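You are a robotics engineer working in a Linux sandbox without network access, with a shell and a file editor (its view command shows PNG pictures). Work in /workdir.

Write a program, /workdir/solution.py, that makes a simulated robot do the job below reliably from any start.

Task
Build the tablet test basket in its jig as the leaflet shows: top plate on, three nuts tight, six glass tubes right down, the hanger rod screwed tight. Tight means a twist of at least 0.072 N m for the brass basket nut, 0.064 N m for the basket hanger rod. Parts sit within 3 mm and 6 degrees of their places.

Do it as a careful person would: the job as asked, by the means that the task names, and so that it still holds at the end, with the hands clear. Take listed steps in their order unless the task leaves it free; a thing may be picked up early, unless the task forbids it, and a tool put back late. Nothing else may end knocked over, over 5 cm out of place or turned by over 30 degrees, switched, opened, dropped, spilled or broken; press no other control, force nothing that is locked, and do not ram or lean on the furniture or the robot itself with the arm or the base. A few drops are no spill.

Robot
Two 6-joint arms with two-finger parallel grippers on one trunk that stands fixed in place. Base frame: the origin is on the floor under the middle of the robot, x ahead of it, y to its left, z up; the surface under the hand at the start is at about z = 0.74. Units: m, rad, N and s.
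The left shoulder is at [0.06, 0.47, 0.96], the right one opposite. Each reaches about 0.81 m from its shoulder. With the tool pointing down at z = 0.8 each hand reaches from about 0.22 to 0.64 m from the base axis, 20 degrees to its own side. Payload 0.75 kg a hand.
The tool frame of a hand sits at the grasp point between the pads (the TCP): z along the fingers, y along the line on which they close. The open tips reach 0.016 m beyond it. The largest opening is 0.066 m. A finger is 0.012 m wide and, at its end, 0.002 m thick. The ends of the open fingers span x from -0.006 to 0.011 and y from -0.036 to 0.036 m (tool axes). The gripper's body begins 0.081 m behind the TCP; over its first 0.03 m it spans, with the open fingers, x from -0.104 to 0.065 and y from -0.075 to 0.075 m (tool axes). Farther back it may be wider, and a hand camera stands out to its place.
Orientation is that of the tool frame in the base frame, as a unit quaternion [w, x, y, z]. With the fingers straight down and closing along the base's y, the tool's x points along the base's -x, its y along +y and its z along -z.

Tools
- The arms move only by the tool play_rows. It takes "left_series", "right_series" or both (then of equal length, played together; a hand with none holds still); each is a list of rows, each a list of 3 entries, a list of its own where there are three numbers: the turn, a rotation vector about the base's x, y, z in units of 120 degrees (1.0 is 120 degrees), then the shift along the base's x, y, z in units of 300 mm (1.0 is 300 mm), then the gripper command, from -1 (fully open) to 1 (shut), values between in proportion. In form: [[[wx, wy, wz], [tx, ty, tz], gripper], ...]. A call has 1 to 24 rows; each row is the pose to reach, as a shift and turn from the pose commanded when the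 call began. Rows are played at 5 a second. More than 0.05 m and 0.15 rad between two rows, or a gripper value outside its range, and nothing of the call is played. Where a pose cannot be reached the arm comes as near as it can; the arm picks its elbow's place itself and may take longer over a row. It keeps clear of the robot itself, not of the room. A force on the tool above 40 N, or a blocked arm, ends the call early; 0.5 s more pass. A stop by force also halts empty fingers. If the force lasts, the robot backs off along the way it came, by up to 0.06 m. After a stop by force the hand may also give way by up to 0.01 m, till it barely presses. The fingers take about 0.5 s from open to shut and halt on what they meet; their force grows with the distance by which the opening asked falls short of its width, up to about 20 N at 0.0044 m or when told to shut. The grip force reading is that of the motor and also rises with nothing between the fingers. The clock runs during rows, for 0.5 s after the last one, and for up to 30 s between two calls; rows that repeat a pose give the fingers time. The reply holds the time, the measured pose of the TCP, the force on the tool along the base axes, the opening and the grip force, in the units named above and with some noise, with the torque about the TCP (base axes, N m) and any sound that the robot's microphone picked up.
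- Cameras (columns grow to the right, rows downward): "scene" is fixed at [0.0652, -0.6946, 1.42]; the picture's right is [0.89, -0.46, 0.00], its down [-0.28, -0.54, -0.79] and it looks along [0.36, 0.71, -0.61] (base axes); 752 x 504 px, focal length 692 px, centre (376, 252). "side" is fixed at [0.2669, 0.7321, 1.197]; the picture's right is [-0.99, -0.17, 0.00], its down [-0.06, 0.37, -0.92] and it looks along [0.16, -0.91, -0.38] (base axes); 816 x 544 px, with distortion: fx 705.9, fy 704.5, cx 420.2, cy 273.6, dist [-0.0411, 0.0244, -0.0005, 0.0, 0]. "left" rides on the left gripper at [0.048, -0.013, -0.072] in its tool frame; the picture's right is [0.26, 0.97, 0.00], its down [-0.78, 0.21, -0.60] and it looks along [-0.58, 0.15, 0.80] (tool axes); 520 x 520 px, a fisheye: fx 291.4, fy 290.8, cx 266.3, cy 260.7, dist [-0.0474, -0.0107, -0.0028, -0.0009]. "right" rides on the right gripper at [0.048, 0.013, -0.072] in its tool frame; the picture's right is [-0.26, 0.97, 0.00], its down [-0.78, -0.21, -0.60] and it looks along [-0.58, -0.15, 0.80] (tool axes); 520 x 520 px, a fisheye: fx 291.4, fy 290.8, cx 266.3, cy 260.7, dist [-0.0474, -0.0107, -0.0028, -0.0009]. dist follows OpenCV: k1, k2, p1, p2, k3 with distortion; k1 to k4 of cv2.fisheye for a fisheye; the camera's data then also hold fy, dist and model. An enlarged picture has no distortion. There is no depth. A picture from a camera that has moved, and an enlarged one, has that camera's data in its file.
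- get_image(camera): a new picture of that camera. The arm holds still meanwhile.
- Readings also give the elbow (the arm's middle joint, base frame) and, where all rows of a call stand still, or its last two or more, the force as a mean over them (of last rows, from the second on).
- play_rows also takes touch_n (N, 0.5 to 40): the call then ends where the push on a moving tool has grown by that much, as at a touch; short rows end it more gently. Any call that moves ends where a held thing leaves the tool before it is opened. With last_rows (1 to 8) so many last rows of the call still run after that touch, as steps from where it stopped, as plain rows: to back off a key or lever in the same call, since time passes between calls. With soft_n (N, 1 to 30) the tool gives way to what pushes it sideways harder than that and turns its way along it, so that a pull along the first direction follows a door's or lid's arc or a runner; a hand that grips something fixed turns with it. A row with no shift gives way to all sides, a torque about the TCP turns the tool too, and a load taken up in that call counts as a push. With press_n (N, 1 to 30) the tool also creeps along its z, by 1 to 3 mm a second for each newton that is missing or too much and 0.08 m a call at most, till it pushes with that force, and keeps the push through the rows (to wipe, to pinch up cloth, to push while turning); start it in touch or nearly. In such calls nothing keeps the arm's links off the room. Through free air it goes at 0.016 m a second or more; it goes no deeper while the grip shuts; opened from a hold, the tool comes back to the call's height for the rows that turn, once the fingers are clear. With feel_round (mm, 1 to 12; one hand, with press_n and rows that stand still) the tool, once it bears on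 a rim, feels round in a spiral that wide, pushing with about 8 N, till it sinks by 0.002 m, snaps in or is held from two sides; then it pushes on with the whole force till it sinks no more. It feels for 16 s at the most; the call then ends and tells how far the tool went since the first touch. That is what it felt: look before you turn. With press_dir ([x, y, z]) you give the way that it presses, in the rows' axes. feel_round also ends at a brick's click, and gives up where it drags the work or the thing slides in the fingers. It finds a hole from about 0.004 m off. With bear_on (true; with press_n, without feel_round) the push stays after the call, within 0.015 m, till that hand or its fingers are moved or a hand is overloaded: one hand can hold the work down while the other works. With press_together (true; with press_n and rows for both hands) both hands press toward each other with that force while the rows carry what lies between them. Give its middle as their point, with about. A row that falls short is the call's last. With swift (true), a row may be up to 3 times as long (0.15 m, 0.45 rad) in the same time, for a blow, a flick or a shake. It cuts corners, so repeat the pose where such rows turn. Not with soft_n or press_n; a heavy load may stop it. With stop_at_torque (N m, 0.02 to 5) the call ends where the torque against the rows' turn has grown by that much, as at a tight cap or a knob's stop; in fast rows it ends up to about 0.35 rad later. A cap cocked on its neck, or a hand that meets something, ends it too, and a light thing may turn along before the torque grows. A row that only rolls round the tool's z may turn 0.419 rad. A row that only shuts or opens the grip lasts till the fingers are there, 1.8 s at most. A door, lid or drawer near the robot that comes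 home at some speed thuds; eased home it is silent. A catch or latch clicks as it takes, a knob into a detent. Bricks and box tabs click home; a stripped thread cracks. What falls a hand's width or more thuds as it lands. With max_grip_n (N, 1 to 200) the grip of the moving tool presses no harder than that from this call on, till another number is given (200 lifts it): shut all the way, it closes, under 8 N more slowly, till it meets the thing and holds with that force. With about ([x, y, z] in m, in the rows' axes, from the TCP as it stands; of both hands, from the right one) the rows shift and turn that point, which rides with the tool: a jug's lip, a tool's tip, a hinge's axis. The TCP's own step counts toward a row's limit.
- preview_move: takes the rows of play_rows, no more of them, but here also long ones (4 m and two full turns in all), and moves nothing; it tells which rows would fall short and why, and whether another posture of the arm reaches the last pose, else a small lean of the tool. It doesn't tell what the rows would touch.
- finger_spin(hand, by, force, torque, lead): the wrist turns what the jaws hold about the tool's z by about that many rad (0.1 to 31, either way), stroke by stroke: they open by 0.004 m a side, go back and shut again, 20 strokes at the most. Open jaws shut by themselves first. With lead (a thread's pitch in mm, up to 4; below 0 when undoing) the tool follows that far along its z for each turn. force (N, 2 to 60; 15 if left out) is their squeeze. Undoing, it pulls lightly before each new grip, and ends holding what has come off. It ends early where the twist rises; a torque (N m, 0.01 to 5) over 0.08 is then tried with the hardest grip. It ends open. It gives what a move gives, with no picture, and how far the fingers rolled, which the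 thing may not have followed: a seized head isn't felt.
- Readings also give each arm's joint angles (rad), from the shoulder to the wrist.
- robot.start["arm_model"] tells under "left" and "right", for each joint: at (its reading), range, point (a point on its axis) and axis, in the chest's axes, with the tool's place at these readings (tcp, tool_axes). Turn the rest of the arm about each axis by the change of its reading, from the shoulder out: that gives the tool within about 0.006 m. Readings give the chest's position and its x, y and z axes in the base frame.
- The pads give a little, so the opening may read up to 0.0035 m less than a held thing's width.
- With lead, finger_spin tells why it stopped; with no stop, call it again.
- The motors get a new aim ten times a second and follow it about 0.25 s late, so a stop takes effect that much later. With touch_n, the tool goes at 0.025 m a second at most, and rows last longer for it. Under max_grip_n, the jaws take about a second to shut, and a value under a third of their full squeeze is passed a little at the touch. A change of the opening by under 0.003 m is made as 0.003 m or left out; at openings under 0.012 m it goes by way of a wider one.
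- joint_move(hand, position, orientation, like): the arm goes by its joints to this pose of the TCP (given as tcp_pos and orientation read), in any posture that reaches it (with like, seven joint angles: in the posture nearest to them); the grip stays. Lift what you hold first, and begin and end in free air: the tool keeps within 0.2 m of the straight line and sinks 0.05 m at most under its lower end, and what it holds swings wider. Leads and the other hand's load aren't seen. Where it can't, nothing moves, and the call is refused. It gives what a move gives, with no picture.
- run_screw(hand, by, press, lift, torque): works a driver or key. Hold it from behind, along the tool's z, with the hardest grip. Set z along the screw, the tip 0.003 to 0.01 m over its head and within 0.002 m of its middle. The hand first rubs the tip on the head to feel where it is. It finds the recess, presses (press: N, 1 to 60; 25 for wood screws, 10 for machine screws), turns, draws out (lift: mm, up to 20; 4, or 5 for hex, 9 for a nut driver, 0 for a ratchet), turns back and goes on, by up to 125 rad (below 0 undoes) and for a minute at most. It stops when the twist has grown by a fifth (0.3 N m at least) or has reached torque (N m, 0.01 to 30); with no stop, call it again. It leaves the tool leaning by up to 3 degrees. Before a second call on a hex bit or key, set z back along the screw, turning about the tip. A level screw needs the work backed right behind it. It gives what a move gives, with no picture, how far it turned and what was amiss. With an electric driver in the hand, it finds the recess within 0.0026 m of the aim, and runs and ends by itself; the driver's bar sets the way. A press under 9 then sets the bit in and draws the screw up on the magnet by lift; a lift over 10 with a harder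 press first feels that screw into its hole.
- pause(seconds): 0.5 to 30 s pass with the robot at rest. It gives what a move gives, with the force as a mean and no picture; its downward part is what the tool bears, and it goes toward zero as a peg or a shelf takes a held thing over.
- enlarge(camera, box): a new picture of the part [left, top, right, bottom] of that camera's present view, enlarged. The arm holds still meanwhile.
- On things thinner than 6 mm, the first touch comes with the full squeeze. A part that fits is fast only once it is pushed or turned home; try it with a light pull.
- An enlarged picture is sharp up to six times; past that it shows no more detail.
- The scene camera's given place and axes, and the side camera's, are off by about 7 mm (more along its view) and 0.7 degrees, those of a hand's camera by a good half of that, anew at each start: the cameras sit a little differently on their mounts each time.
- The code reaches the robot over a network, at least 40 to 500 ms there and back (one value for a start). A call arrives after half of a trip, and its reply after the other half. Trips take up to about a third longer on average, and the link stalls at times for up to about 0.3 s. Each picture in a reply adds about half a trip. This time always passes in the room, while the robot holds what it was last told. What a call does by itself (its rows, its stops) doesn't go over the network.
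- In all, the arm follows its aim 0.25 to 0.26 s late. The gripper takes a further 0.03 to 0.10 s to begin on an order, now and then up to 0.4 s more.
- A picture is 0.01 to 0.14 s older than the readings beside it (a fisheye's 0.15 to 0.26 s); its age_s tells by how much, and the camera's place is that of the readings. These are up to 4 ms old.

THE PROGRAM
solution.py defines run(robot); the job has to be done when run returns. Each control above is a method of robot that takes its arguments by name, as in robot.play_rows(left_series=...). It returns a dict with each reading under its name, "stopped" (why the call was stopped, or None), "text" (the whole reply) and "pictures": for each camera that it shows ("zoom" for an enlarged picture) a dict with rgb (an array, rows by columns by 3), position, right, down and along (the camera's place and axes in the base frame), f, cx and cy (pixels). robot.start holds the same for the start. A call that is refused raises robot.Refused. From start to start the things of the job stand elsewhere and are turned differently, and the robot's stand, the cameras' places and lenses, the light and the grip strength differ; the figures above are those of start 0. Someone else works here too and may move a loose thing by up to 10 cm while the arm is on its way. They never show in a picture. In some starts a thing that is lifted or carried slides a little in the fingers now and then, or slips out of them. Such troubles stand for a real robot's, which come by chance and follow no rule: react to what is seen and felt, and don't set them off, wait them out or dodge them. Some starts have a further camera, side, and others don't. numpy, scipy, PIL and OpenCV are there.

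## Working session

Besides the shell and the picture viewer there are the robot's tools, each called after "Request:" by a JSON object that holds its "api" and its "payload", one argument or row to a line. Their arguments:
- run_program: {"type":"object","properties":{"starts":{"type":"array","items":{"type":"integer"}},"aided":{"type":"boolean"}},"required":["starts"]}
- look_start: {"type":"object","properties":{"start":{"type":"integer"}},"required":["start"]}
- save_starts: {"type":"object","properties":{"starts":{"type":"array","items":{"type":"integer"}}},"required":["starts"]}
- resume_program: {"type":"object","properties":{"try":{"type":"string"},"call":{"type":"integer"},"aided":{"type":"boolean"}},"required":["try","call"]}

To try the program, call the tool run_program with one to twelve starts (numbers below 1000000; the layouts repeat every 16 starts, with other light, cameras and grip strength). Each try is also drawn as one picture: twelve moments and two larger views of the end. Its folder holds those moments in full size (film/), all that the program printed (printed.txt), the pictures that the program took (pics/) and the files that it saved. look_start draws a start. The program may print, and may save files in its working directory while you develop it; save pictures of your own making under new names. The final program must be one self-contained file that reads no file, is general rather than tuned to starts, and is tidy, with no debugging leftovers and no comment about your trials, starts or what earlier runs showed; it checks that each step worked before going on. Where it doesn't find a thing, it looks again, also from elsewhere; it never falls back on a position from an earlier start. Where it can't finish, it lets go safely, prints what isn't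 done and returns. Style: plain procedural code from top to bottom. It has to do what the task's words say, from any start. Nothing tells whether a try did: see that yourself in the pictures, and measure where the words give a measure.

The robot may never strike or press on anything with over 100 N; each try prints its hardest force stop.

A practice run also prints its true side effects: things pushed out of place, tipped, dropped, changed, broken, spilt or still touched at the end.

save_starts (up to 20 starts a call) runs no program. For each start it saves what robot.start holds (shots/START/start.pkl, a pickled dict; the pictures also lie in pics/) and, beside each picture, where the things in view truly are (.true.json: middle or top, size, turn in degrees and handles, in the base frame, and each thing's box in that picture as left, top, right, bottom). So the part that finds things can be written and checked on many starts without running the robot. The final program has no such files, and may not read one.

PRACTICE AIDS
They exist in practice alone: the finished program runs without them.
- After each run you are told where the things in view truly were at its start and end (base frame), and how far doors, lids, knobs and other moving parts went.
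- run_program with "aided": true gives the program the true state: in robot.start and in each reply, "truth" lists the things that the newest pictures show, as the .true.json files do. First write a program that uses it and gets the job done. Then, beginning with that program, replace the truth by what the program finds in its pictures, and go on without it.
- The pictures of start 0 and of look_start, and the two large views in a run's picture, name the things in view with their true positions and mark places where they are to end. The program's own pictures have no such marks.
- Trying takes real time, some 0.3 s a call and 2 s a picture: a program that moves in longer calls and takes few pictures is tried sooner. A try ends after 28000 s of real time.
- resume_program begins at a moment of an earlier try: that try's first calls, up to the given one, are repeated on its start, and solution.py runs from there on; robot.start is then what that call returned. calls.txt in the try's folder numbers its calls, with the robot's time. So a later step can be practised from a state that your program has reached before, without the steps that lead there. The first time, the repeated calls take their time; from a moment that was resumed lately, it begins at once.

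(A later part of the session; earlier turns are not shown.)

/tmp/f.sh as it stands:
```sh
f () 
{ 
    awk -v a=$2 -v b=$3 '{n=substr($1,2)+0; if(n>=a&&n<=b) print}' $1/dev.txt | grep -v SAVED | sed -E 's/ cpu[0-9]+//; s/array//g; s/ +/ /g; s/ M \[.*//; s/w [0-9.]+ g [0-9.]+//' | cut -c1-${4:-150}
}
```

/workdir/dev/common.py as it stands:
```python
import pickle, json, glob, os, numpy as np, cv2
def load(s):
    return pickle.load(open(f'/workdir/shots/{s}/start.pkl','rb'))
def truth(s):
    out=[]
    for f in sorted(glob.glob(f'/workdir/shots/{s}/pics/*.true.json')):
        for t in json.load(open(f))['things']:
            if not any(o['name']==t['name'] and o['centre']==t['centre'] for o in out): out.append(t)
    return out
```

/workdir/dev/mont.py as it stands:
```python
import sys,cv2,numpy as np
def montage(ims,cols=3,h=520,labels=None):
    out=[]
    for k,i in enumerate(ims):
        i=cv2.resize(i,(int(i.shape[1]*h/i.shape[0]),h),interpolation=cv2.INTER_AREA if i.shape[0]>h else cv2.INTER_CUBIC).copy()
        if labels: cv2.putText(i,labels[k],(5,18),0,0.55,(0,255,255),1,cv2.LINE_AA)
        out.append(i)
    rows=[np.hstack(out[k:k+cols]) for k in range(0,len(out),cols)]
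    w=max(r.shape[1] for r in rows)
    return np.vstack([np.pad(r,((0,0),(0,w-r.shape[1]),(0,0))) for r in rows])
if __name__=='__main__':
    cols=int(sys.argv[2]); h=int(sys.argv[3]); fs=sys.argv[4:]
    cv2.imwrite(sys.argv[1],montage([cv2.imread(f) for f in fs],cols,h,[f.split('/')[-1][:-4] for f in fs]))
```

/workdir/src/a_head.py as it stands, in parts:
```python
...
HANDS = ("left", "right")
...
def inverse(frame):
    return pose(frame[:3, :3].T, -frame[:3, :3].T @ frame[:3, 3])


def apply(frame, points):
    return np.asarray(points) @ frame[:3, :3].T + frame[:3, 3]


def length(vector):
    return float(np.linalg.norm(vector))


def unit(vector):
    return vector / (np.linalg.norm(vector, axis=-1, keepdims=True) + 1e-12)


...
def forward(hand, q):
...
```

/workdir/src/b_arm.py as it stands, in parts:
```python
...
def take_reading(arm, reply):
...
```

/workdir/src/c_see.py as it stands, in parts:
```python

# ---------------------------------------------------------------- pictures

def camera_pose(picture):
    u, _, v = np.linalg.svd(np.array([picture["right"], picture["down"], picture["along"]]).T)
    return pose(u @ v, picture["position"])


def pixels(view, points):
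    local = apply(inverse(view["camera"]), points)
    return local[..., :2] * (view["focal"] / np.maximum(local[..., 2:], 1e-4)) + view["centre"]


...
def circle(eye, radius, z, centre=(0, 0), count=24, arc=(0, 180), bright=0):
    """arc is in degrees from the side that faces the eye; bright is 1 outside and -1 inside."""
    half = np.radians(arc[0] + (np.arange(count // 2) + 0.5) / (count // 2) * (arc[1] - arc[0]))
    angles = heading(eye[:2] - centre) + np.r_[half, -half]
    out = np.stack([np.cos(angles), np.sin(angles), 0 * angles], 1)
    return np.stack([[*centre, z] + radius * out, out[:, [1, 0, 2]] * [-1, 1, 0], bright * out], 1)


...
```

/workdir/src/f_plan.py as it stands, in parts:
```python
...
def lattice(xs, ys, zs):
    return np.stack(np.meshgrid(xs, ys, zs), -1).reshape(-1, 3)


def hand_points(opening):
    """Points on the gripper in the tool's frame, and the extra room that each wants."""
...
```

```bash
cd /workdir/runs; for s in 5 7 12 13 3 6; do echo == $s; awk '/PLAN nut/{p=1} /STROKES|PLAN tube/{p=0} p' 019_start$s/dev.txt | grep -E "lower 2.2|enter|inspect|lower 14|seat " | sed -E 's/ cpu[0-9]+//; s/array//g; s/ +/ /g; s/ M \[.*//; s/w [0-9.]+ g [0-9.]+//' | awk '/lower 2.2/{a=$0; getline b; getline c; getline d; sub(/.*part/,"part",b); sub(/.*enter/,"",c); n=split(c,x,/\(\[/); printf "%s | %s | %s", substr(a,1,52), substr(b,1,32), substr(c,1,6); for(i=2;i<=n;i++) if (x[i] !~ /0.831/) printf " %s", x[i]; print " | " substr(d,11,60)}'; done; python3 - <<'EOF'
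import pickle
s=pickle.load(open('/workdir/shots/0/start.pkl','rb'))
for j in s['arm_model']['left']['joints'] if 'joints' in s['arm_model']['left'] else s['arm_model']['left']: print(j)
EOF
```

```text
== 5
[140 160s] lower 2.2 left [ 0.22 0.51 5.31 0.08 -0.1 | part', ([-0.46, 0.24, 4.54, -0.1 |  True  0.433, 0.08, 0.835], 176.0, 0)] |  inspect [-0.37 0.28 -0.23 0.14 -0.12 -0. ] ['0.49', '0.61',
[197 280s] lower 2.2 left [-0.44 0.68 4. -0.05 0.08  | part', ([-0.36, 0.34, 2.96, -0.1 |  True  0.372, 0.116, 0.835], -2.0, 0)] |  inspect [-0.74 0.21 -0.93 -0.31 0.28 0. ] ['0.54', '0.68', 
[254 404s] lower 2.2 left [-0.79 0.42 4.52 0.08 0.05 | part', ([-0.91, 0.31, 4.69, -0.1 |  True  0.371, 0.045, 0.835], 87.0, 0)] |  inspect [-0.64 0.28 -0.09 -0.18 0.06 -0. ] ['0.61', '0.68',
== 7
[135 237s] lower 2.2 left [ 0.8 -1.46 5.02 -0.18 -0. | part', ([ 1.82, -2.06, 6.32, -0. |  False 0.422, -0.037, 0.837], 43.0, 1)] |  lower 14.0 left [ 0.96 -0.33 12.89 -0.4 -0.34 -0.32]  F [-4
[144 248s] lower 2.2 left [ 0.72 -0.6 3.85 0.01 -0.4 | part', ([-0.32, 0.35, 4.01, -0.1 |  True  0.421, -0.035, 0.835], 41.0, 0)] |  inspect [-0.71 0.53 0.13 0.19 -0.16 0. ] ['0.49', '0.50', '
[262 509s] lower 2.2 right [ 0.9 0.08 4.45 -0.1 -0.1 | part', ([ 0.04, 0.94, 4.25, -0.3 |  True  0.483, -0.07, 0.835], 142.0, 0)] |  inspect [-0.6 0.3 0.41 -0.4 -0.05 0. ] ['0.51', '0.61', '0.
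[324 683s] lower 2.2 left [ 0.03 -0.44 3.31 -0.09 -0 | part', ([-0.11, -0.3 , 4.03, -0. |  True  0.421, -0.106, 0.835], -133.0, 0),  |  inspect [-0.88 0.58 -0.58 -0.35 -0.26 0. ] ['0.44', '0.48',
== 12
[134 200s] lower 2.2 left [ 0.34 0.68 3.73 -0.19 -0. | part', ([ 0.52, 0.13, 3.96, 0.11 |  True  0.483, 0.03, 0.835], 40.0, 0)] |  inspect [-0.07 0.49 0.67 0.43 -0.15 0. ] ['0.51', '0.66', '
[206 408s] lower 2.2 left [ 2. 1.16 6.45 0.22 -0.49  | part', ([ 1.12, 1.36, 7.14, -0.5 |  False 0.424, -0.007, 0.837], -94.0, 1)] |  lower 14.0 left [-0.31 -0.33 10.95 -0.03 0.24 0. ]  F [ 6.1
[215 417s] lower 2.2 left [ 0.26 -0.6 5.87 0.23 0.15 | part', ([-0.63, -0.37, 4.74, 0.1 |  True  0.421, -0.005, 0.835], -95.0, 0)] |  inspect [-0.66 -0.57 -0.48 -0.1 0.04 0. ] ['0.49', '0.45', 
[286 599s] lower 2.2 left [ 0.82 -1.29 3.29 0.02 -0. | part', ([ 0.08, 0.47, 4.32, -0.0 |  True  0.422, 0.065, 0.835], -96.0, 0)] |  inspect [ 0.3 0.59 -0.42 -0.1 -0.13 0. ] ['0.49', '0.54', '
== 13
[135 224s] lower 2.2 left [ 2.43 -0.35 3.83 -0.05 -0 | part', ([ 0.51, 1.49, 3.68, 0.12 |  False 0.535, -0.02, 0.835], 123.0, 1)] |  lower 14.0 left [ 0.17 -0.12 11.51 -0. -0.01 -0.1 ]  F [ 7.
[145 236s] lower 2.2 left [ 2.84 -0.28 5.86 -0.46 -0 | part', ([ 0.79, 0.62, 3.57, -0.0 |  True  0.534, -0.021, 0.835], 132.0, 1)] |  inspect [-1.01 1.87 0.3 0.45 -0.07 0. ] ['0.40', '0.48', '0
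[228 495s] lower 2.2 left [1.24 0.12 4.1 0.2 0.02 0. | part', ([-0.02, 0.22, 3.77, -0.0 |  True  0.472, 0.016, 0.835], -92.0, 0),  |  inspect [ 0.28 0.19 -1.28 -0.26 -0.32 -0. ] ['0.50', '0.57'
[300 715s] lower 2.2 left [ 1.07 -2.16 6.25 -0.71 -0 | part', ([ 0.78, -2.16, 6.67, -0. |  False 0.472, -0.058, 0.837], 132.0, 1),  |  lower 14.0 left [ 1.59 -0.5 14.1 -0.6 -0.19 0.2 ]  F [-1.8 
[313 730s] lower 2.2 left [ 0.84 -1.8 4.35 -0.18 -0. | part', ([ 0.16, 0.75, 4.4 , -0.6 |  True  0.472, -0.057, 0.835], 132.0, 0),  0.472, 0.014, 0.832], -118.0, 0),  |  inspect [-0.32 1.3 0.29 0.12 -0.31 0. ] ['0.59', '0.57', '0
== 3
[134 188s] lower 2.2 left [-0. 0.35 3.75 0.1 -0.22 0 | part', ([-0.26, -0.17, 4.34, 0.0 |  True  0.533, 0.13, 0.835], -159.0, 0)] |  inspect [-1.16 0.09 1.55 0.31 -0.47 -0. ] ['0.63', '0.64', 
[199 338s] lower 2.2 left [-1.46 -0.23 4.25 0.17 -0. | part', ([-0.86, -0.62, 4.28, 0.2 |  True  0.471, 0.095, 0.835], 93.0, 0),  |  inspect [-1.15 -0.59 0.05 0.23 -0.06 0. ] ['0.56', '0.65', 
[259 473s] lower 2.2 left [-1.59 -1.05 4.15 -0.04 0. | part', ([-0.2 , -0.52, 4.26, 0.5 |  True  0.472, 0.166, 0.835], -75.0, 0),  |  inspect [-0.35 -0.31 -0.02 -0.03 -0.36 -0. ] ['0.48', '0.63
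== 6
[135 167s] lower 2.2 left [ 0.5 0.2 5.1 -0.04 -0.25  | part', ([-1.48, -0.13, 5.67, 0.0 |  False 0.534, 0.18, 0.835], 150.0, 0)] |  lower 14.0 left [-0.52 0.12 8.99 0.02 0.23 -0.12]  F [-8.6 
[144 174s] lower 2.2 left [-0.25 -0.31 5.46 0.21 -0. | part', ([-0.33, -0.1 , 4.77, 0.0 |  True  0.534, 0.18, 0.835], 150.0, 1)] |  inspect [-0.87 -0.12 0.31 -0.09 -0.13 -0. ] ['0.72', '0.62'
at
range
point
axis
slides
tcp
tool_axes
```

```bash
cd /workdir/dev; python3 - <<'EOF'
import pickle
s=pickle.load(open('/workdir/shots/0/start.pkl','rb'))
print(s['arm_model']['left']['range'], s['arm_model']['right']['range'])
EOF
ls ../runs/020_start3/film ../runs/019_start7/film
```

```text
[[-3.05433, 3.05433], [-1.81514, 1.22173], [0.0, 0.0], [0.03491, 3.10669], [-3.05433, 3.05433], [-1.8326, 2.19911], [-3.05433, 3.05433]] [[-3.05433, 3.05433], [-1.81514, 1.22173], [0.0, 0.0], [0.03491, 3.10669], [-3.05433, 3.05433], [-1.8326, 2.19911], [-3.05433, 3.05433]]
../runs/019_start7/film:
00_0s.png
01_51s.png
02_100s.png
03_171s.png
04_268s.png
05_426s.png
06_591s.png
07_773s.png
08_953s.png
09_1174s.png
10_1444s.png
11_1714s.png

../runs/020_start3/film:
00_0s.png
01_17s.png
02_27s.png
03_45s.png
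04_62s.png
05_74s.png
06_91s.png
07_102s.png
08_121s.png
09_147s.png
10_166s.png
11_193s.png
```

View /workdir/runs/019_start7/film.png

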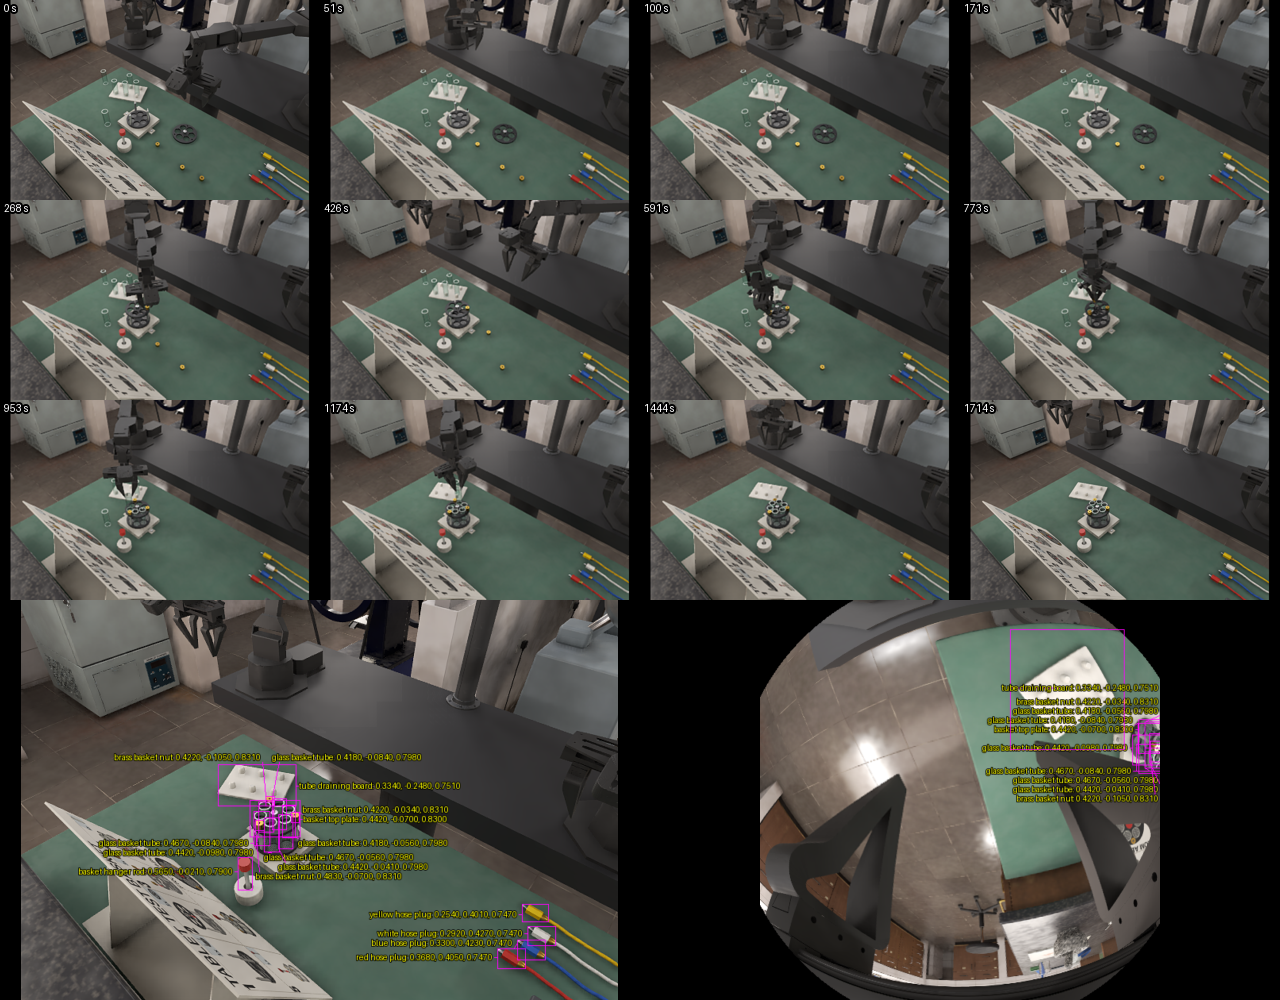

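```bash
cd /workdir/dev; cat > h1.py <<'EOF'
exec(open('lib.py').read())
ims=[]
for s in range(16):
    st=common.load(s)
    for name in ('scene','side'):
        if name not in st['pictures']: continue
        p=st['pictures'][name]; v={'camera':camera_pose(p),'focal':p['f'],'centre':np.array([p['cx'],p['cy']])}
        for h in HANDS:
            a={'hand':h}; take_reading(a,st); T=forward(h,a['q'])
            d=unit(apply(inverse(T),v['camera'][:3,3])-[0,0,-0.1]); c=pixels(v,apply(T,[0,0,-0.11]))
            H,W=p['rgb'].shape[:2]; r=int(0.17*p['f']/length(v['camera'][:3,3]-T[:3,3]))
            if r*0.7<c[0]<W-r*0.7 and r*0.7<c[1]<H-r*0.5: ims.append((abs(d[1]),s,name,h,v,T,c,r,p['rgb']))
ims.sort(key=lambda x:-x[0]); out=[]
for _,s,name,h,v,T,c,r,rgb in ims[:6]:
    k=300/r; A=np.array([[k,0,300-k*c[0]],[0,k,300-k*c[1]]]); im=cv2.warpAffine((255*(rgb[:,:,::-1]/255)**0.6).astype('uint8'),A,(600,600),flags=cv2.INTER_CUBIC)
    for P,col in((lattice([-0.1,-0.05,0,0.05],[0],[0,-0.05,-0.1,-0.15,-0.2,-0.25]),(0,255,255)),(hand_points(0.066)[0],(0,0,255))):
        for q in pixels(v,apply(T,P)): cv2.circle(im,tuple((A@[*q,1]).astype(int).tolist()),2,col,-1)
    cv2.putText(im,f'{s} {name} {h} {_:.2f}',(5,20),0,0.6,(0,255,0),2); out.append(im)
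cv2.imwrite('a.png',np.vstack([np.hstack(out[:3]),np.hstack(out[3:6])]))
EOF
python3 h1.py
```

```text
(no output)
```

View /workdir/dev/a.png

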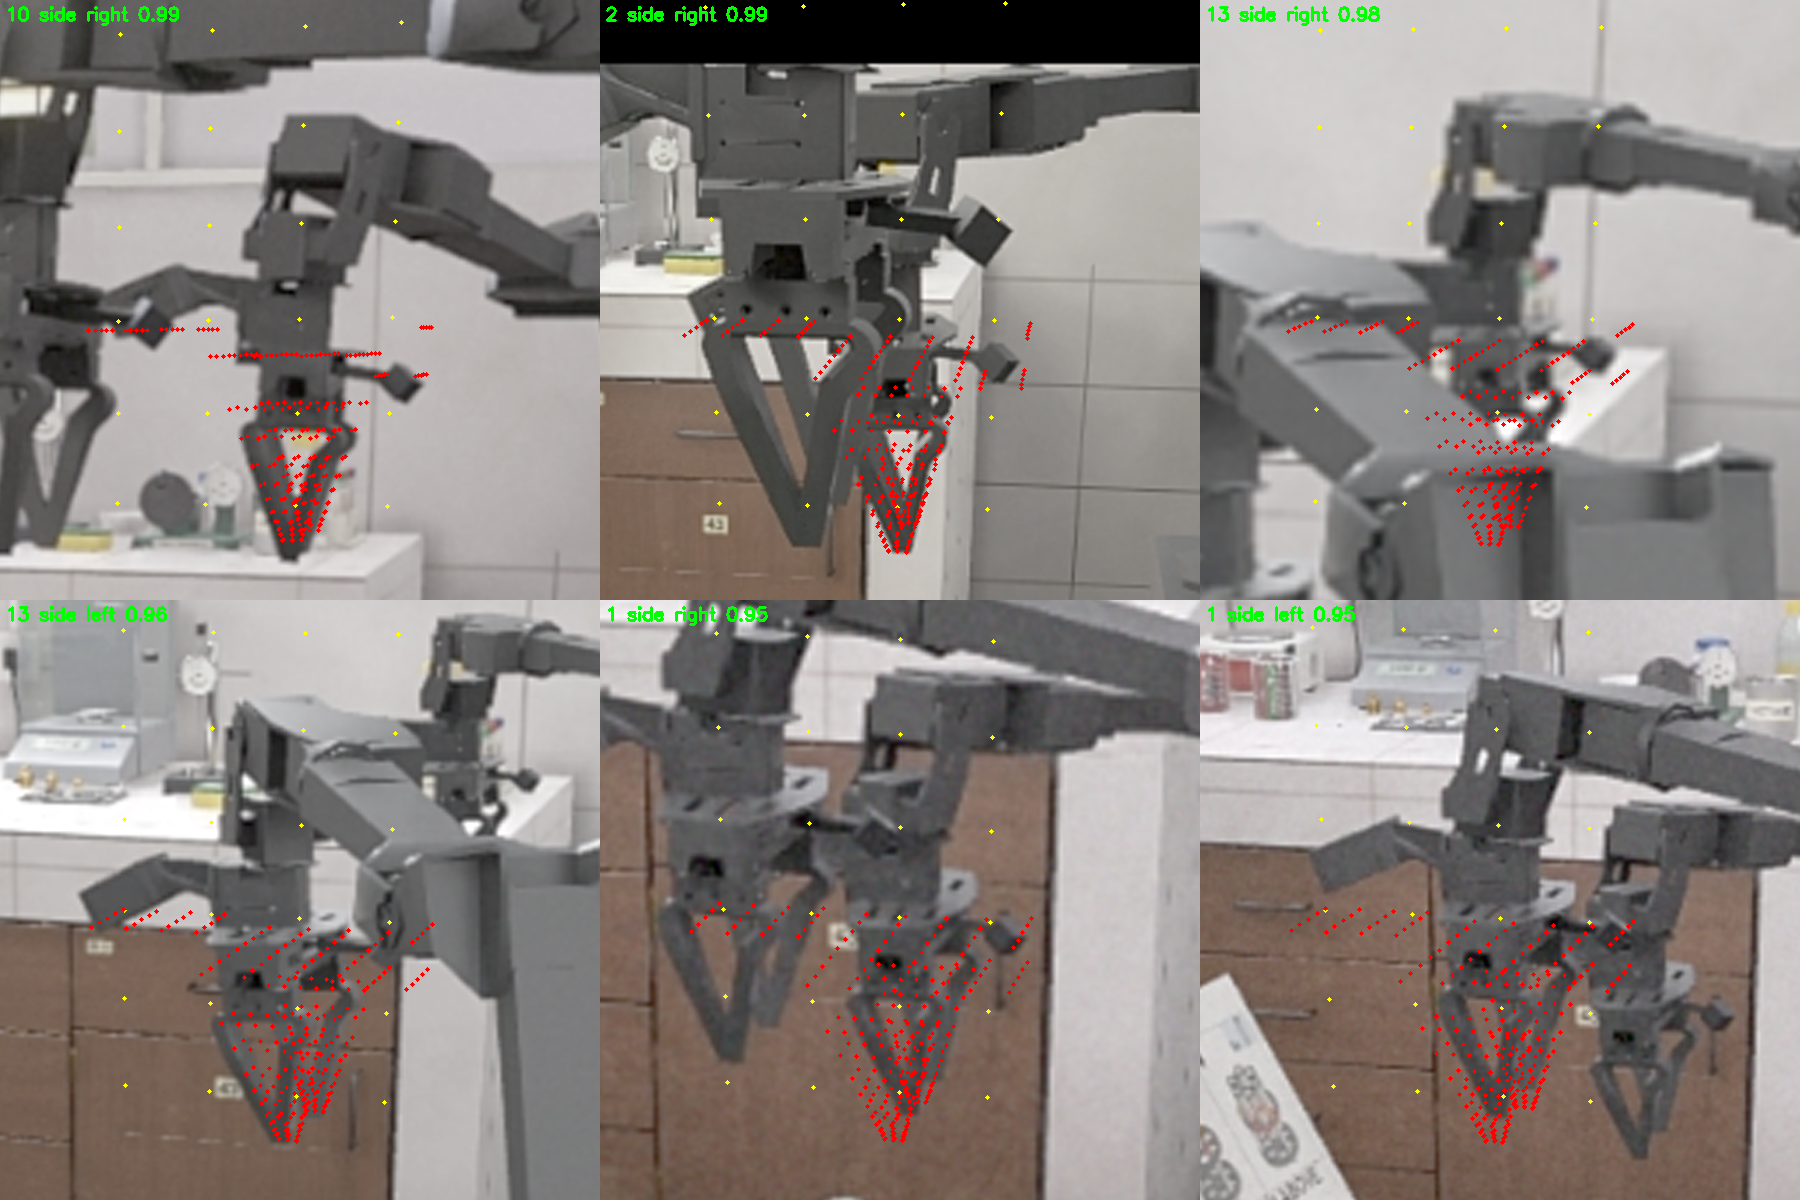

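```bash
cd /workdir/dev; cat > l8.py <<'EOF'
exec(open('lib.py').read())
for s in (13,3):
    log,_=pickle.load(open(f'../runs/019_start{s}/log.pkl','rb'))
    calls=[l for l in log if l[1] in('play_rows','joint_move')]; k=0
    for a,b,c in zip(calls,calls[1:],calls[2:]):
        if a[3].get('stopped'):
            h=b[2]['hand']
            if k<1 or 'left the' in a[3]['stopped']: print(a[3]['stopped'],'\n',[l for l in a[3]['text'].split('\n') if not l.startswith(('left_','right_','chest'))], [l for l in b[3]['text'].split('\n') if not l.startswith(('left_','right_','chest'))])
            k+=1
            print(a[0],h,'F',a[3][h+'_wrist_force'],a[3][h+'_torque'],'->',b[3][h+'_wrist_force'],b[3][h+'_torque'],'moved',(np.array(b[3][h+'_tcp_pos'])-a[3][h+'_tcp_pos'])*1e3,'dt %.1f'%(b[3]['time']-a[3]['time']), 'next',(np.array(c[3][h+'_tcp_pos'])-a[3][h+'_tcp_pos'])*1e3)
EOF
python3 l8.py; cd ../runs; source /tmp/f.sh; f 019_start6 163 190 210 | sed 's/\[(\[/ /'
```

```text
stopped in row 3 (right hand): the torque grew by the amount asked; the commanded pose is now the measured one 
 ['time: 441.1', "right joints allow a turn about the tool's z of: [4.363, -1.745]", 'stopped in row 3 (right hand): the torque grew by the amount asked; the commanded pose is now the measured one'] ['time: 442.2']
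198 right F [-8.9, -4.3, -1.3] [-0.03, -0.12, -0.06] -> [6.5, 4.0, -0.4] [-0.02, 0.12, 0.14] moved [ 0.9  0.1 -1.3] dt 1.1 next [-5.2  0.7 -1.3]
201 right F [-0.7, -2.0, 0.0] [0.12, -0.02, 0.03] -> [-2.9, -2.7, 1.4] [0.03, -0.04, 0.02] moved [-0.1 -0.1  0.1] dt 1.2 next [ 7.4 -3.6 -1. ]
204 right F [-9.4, -6.0, -1.3] [0.02, -0.11, -0.05] -> [-0.2, 0.1, -1.3] [-0.07, -0.06, 0.0] moved [-0.3 -0.1 -0.2] dt 1.2 next [0.2 0.4 0.2]
271 left F [-5.6, 3.2, -1.9] [-0.12, -0.13, 0.03] -> [3.8, -3.1, 0.5] [0.04, 0.18, -0.03] moved [ 0.2 -0.2  0.1] dt 1.2 next [-9.5 -2.5  9.1]
274 left F [1.3, -1.3, 2.3] [0.08, 0.11, -0.01] -> [-4.2, 4.9, -0.1] [-0.03, 0.02, 0.11] moved [-0.1  0.1  0.1] dt 1.2 next [ -7.3 -11.3  -1.3]
277 left F [-4.1, 7.6, -3.1] [-0.13, -0.05, -0.14] -> [0.3, -0.6, -2.4] [0.11, -0.06, 0.01] moved [ 0.2 -0.1  0.5] dt 1.2 next [0.4 0.  0.8]
344 right F [-2.0, -2.8, 1.1] [0.06, -0.03, -0.12] -> [3.6, 3.6, 1.9] [-0.11, 0.14, -0.04] moved [ 0.1  0.1 -0.1] dt 1.2 next [ 5.1  1.2 -2.9]
349 right F [7.7, 7.4, 5.1] [-0.05, 0.06, -0.14] -> [3.4, 4.8, 4.3] [-0.16, 0.12, 0.08] moved [0. 0. 0.] dt 1.2 next [ 6.5  1.6 -1. ]
352 right F [-7.4, -7.0, -3.6] [0.14, -0.11, 0.01] -> [4.2, 4.5, -1.3] [-0.11, 0.08, 0.02] moved [0.1 0.9 0. ] dt 1.1 next [-5.  -2.8  0.1]
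355 right F [-0.2, 1.3, 0.1] [-0.02, 0.05, -0.07] -> [-6.0, -6.0, -0.1] [0.03, -0.05, 0.01] moved [-0.2  0.1  1.6] dt 1.1 next [0.6 1.  0.4]
stopped in row 5 (left hand): the held thing left the tool; the commanded pose is now the measured one 
 ['time: 895.3', "left joints allow a turn about the tool's z of: [2.793, -3.142]", 'stopped in row 5 (left hand): the held thing left the tool; the commanded pose is now the measured one'] ['time: 896.5']
370 left F [0.5, -0.9, -2.6] [-0.07, -0.04, 0.01] -> [-1.0, 2.0, 0.6] [0.05, 0.05, -0.01] moved [ 0.4 -0.3  0.5] dt 1.2 next [ 0.2 -1.5  1.5]
stopped in row 11 (left hand): the torque grew by the amount asked; the commanded pose is now the measured one 
 ['time: 280.2', "left joints allow a turn about the tool's z of: [3.316, -2.618]", 'stopped in row 11 (left hand): the torque grew by the amount asked; the commanded pose is now the measured one'] ['time: 281.2']
165 left F [-3.5, 3.7, -0.1] [-0.14, -0.15, -0.15] -> [-4.4, 2.8, 0.1] [-0.07, -0.12, -0.05] moved [ 0.1  0.1 -0.1] dt 1.0 next [-2.2 -0.2  0.8]
170 left F [-3.0, 2.7, -1.3] [0.02, -0.06, -0.06] -> [-0.3, -0.4, 0.1] [-0.05, 0.05, -0.02] moved [0. 0. 0.] dt 1.0 next [ 2.1 -5.   0.3]
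173 left F [-3.3, 2.8, -0.9] [-0.04, -0.08, -0.04] -> [1.3, -0.4, 1.2] [0.04, 0.09, 0.03] moved [-0.1  0.1  0.1] dt 1.0 next [-0.8  6.8 -1.2]
176 left F [1.3, -0.5, 2.6] [0.04, -0.05, -0.11] -> [2.5, -2.3, 0.2] [0.02, 0.04, -0.01] moved [0. 0. 0.] dt 1.0 next [0.  0.1 0.1]
230 left F [2.5, -1.8, 0.4] [0.06, 0.07, -0.12] -> [3.7, -4.0, 3.0] [0.18, 0.03, 0.0] moved [-0.1 -0.2 -0.3] dt 1.0 next [-0.5 -3.8  0.8]
233 left F [-0.5, -0.4, -0.4] [0.06, 0.18, -0.01] -> [-5.1, 5.0, -0.4] [-0.18, -0.11, -0.01] moved [0.  0.1 0.2] dt 1.0 next [ 0.1  6.  -2. ]
236 left F [-2.3, 2.6, -0.2] [-0.1, -0.03, -0.06] -> [3.5, -3.9, 3.5] [0.19, 0.06, 0.04] moved [-0.1  0.  -0.1] dt 1.1 next [ 0.3 -0.4 -0.1]
290 left F [-0.4, -0.7, 2.8] [-0.02, -0.02, -0.11] -> [-3.2, 2.3, -0.8] [-0.11, -0.21, -0.02] moved [-0.3  0.2  0. ] dt 1.0 next [ 3.  -6.4  0.6]
293 left F [0.9, -0.6, 0.0] [-0.01, 0.15, -0.12] -> [-3.1, 2.1, -4.8] [-0.09, -0.18, 0.04] moved [-0.1  0.   0.1] dt 1.0 next [-2.8  6.6 -0.4]
296 left F [0.3, -0.8, 3.3] [-0.03, -0.01, -0.06] -> [-3.1, 3.3, 0.7] [-0.13, -0.23, 0.03] moved [-0.1  0.1  0.1] dt 1.0 next [0.2 0.  0.2]
[163 217s] turn (np.float64(4.71), False) h 0.6 [-0.78 -0.6 -0.35] w 13.9 F [ 8.6 -5.9 1.2] Mz 0.03 roll -0.03  0.534, 0.18, 0.833], 155.0, 0)]
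[164 222s] regrip True h 2.1 [-0.37 0.23 -2.77] w 13.9 F [ 4.8 -3. 0.3] Mz 0.02 roll -0.02 
[165 226s] turn (np.float64(4.71), False) h 0.1 [-0.88 -0.63 -1.32] w 13.9 F [ 9.9 -6.5 -0.5] Mz 0.02 roll -0.02  0.534, 0.18, 0.833], -115.0, 0)]
[166 231s] regrip True h 1.6 [-1. -0.39 -2.02] w 13.9 F [ 9.3 -5.9 0.2] Mz -0.06 roll 0.06 
[167 235s] turn (np.float64(4.71), False) h -0.4 [-0.51 -0.82 -0.61] w 13.9 F [ 7.2 -5.5 -0.1] Mz -0.01 roll 0.01  0.534, 0.18, 0.832], -24.0, 0)]
[168 239s] regrip True h 1.1 [-0.87 -0.37 -2.22] w 13.9 F [ 5.8 -3.6 0.4] Mz 0.02 roll -0.02 
[170 246s] turn (np.float64(4.71), False) h -1.0 [-1.48 -0.13 -0.57] w 13.9 F [-1.6 -0.2 -0.3] Mz 0.01 roll -0.01  0.533, 0.18, 0.832], 66.0, 0)]
[171 250s] regrip True h 0.5 [-0.86 -0.16 -1.69] w 13.9 F [ 5.1 -5.2 -0.3] Mz 0.00 roll -0.00 
[173 256s] turn (np.float64(4.71), False) h -1.5 [-0.52 -0.62 -0.21] w 13.9 F [ 3.1 -2.2 -0.2] Mz 0.06 roll -0.06  0.533, 0.18, 0.831], 156.0, 0)]
[174 261s] regrip True h 0.0 [-1.35 -0.4 -2.06] w 13.9 F [ 2.4 -1.6 -0.3] Mz 0.04 roll -0.04 
[175 263s] ! play_rows stopped in row 5 (left hand): the torque grew by the amount asked; the commanded pose is now the measured one
[176 263s] turn (np.float64(0.79), True) h -1.5 [-0.45 -0.61 -0.65] w 13.9 F [-5.5 3.9 0.4] Mz 0.00 roll 0.00  0.534, 0.18, 0.831], 110.0, 1)]
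[177 266s] regrip True h 0.0 [-0.81 0.23 -4.79] w 13.9 F [ 2. -1.1 3.9] Mz 0.02 roll -0.02 
[178 272s] turn (np.float64(0.69), False) h -1.5 [-1.55 0.34 -2.63] w 14.7 F [ 8.5 -5.2 -3.3] Mz 0.13 roll -0.13  0.533, 0.18, 0.831], 97.0, 0)]
[179 275s] regrip True h 0.0 [-0.87 0.06 -0.32] w 14.6 F [ 9. -5.6 0.6] Mz -0.03 roll 0.03 
[180 276s] ! play_rows stopped in row 3 (left hand): the torque grew by the amount asked; the commanded pose is now the measured one
[181 277s] turn (np.float64(0.22), True) h -1.5 [-0.1 -1.54 1.15] w 13.9 F [-4.1 2.2 -0.1] Mz 0.06 roll -0.06  0.534, 0.18, 0.831], 98.0, 0)]
[182 281s] regrip True h 0.0 [ 0.22 -0.09 -3.09] w 14.6 F [ 3.9 -1.5 8.9] Mz 0.03 roll -0.03 
[183 286s] turn (np.float64(0.7), False) h -1.5 [-1.35 0.15 -1.2 ] w 14.7 F [ 1. 0.7 -3.8] Mz 0.13 roll -0.13  0.533, 0.18, 0.831], 96.0, 0)]
[184 290s] regrip True h 0.0 [-0.14 0.32 -0.96] w 14.6 F [ 6.9 -5.1 -0.2] Mz -0.02 roll 0.02 
[185 291s] ! play_rows stopped in row 3 (left hand): the torque grew by the amount asked; the commanded pose is now the measured one
[186 292s] turn (np.float64(0.25), True) h -1.5 [-1.14 0.21 0.63] w 13.9 F [-5.5 3.4 -0.2] Mz 0.01 roll -0.01  0.533, 0.18, 0.831], 97.0, 0)]
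[187 296s] regrip True h 0.0 [-0.5 0.37 -2.98] w 14.6 F [ 1.2 -0.6 6.4] Mz 0.02 roll -0.02 
[188 300s] turn (np.float64(0.69), False) h -1.5 [-1.26 -0.26 -1.1 ] w 14.7 F [ 3.8 -3. -4.4] Mz 0.14 roll -0.14  0.533, 0.18, 0.831], 95.0, 0)]
[189 304s] regrip True h 0.0 [-0.58 0.23 -2.07] w 14.6 F [ 5. -3.7 -0.5] Mz 0.02 roll -0.02 
[190 305s] ! play_rows stopped in row 4 (left hand): the torque grew by the amount asked; the commanded pose is now the measured one
```

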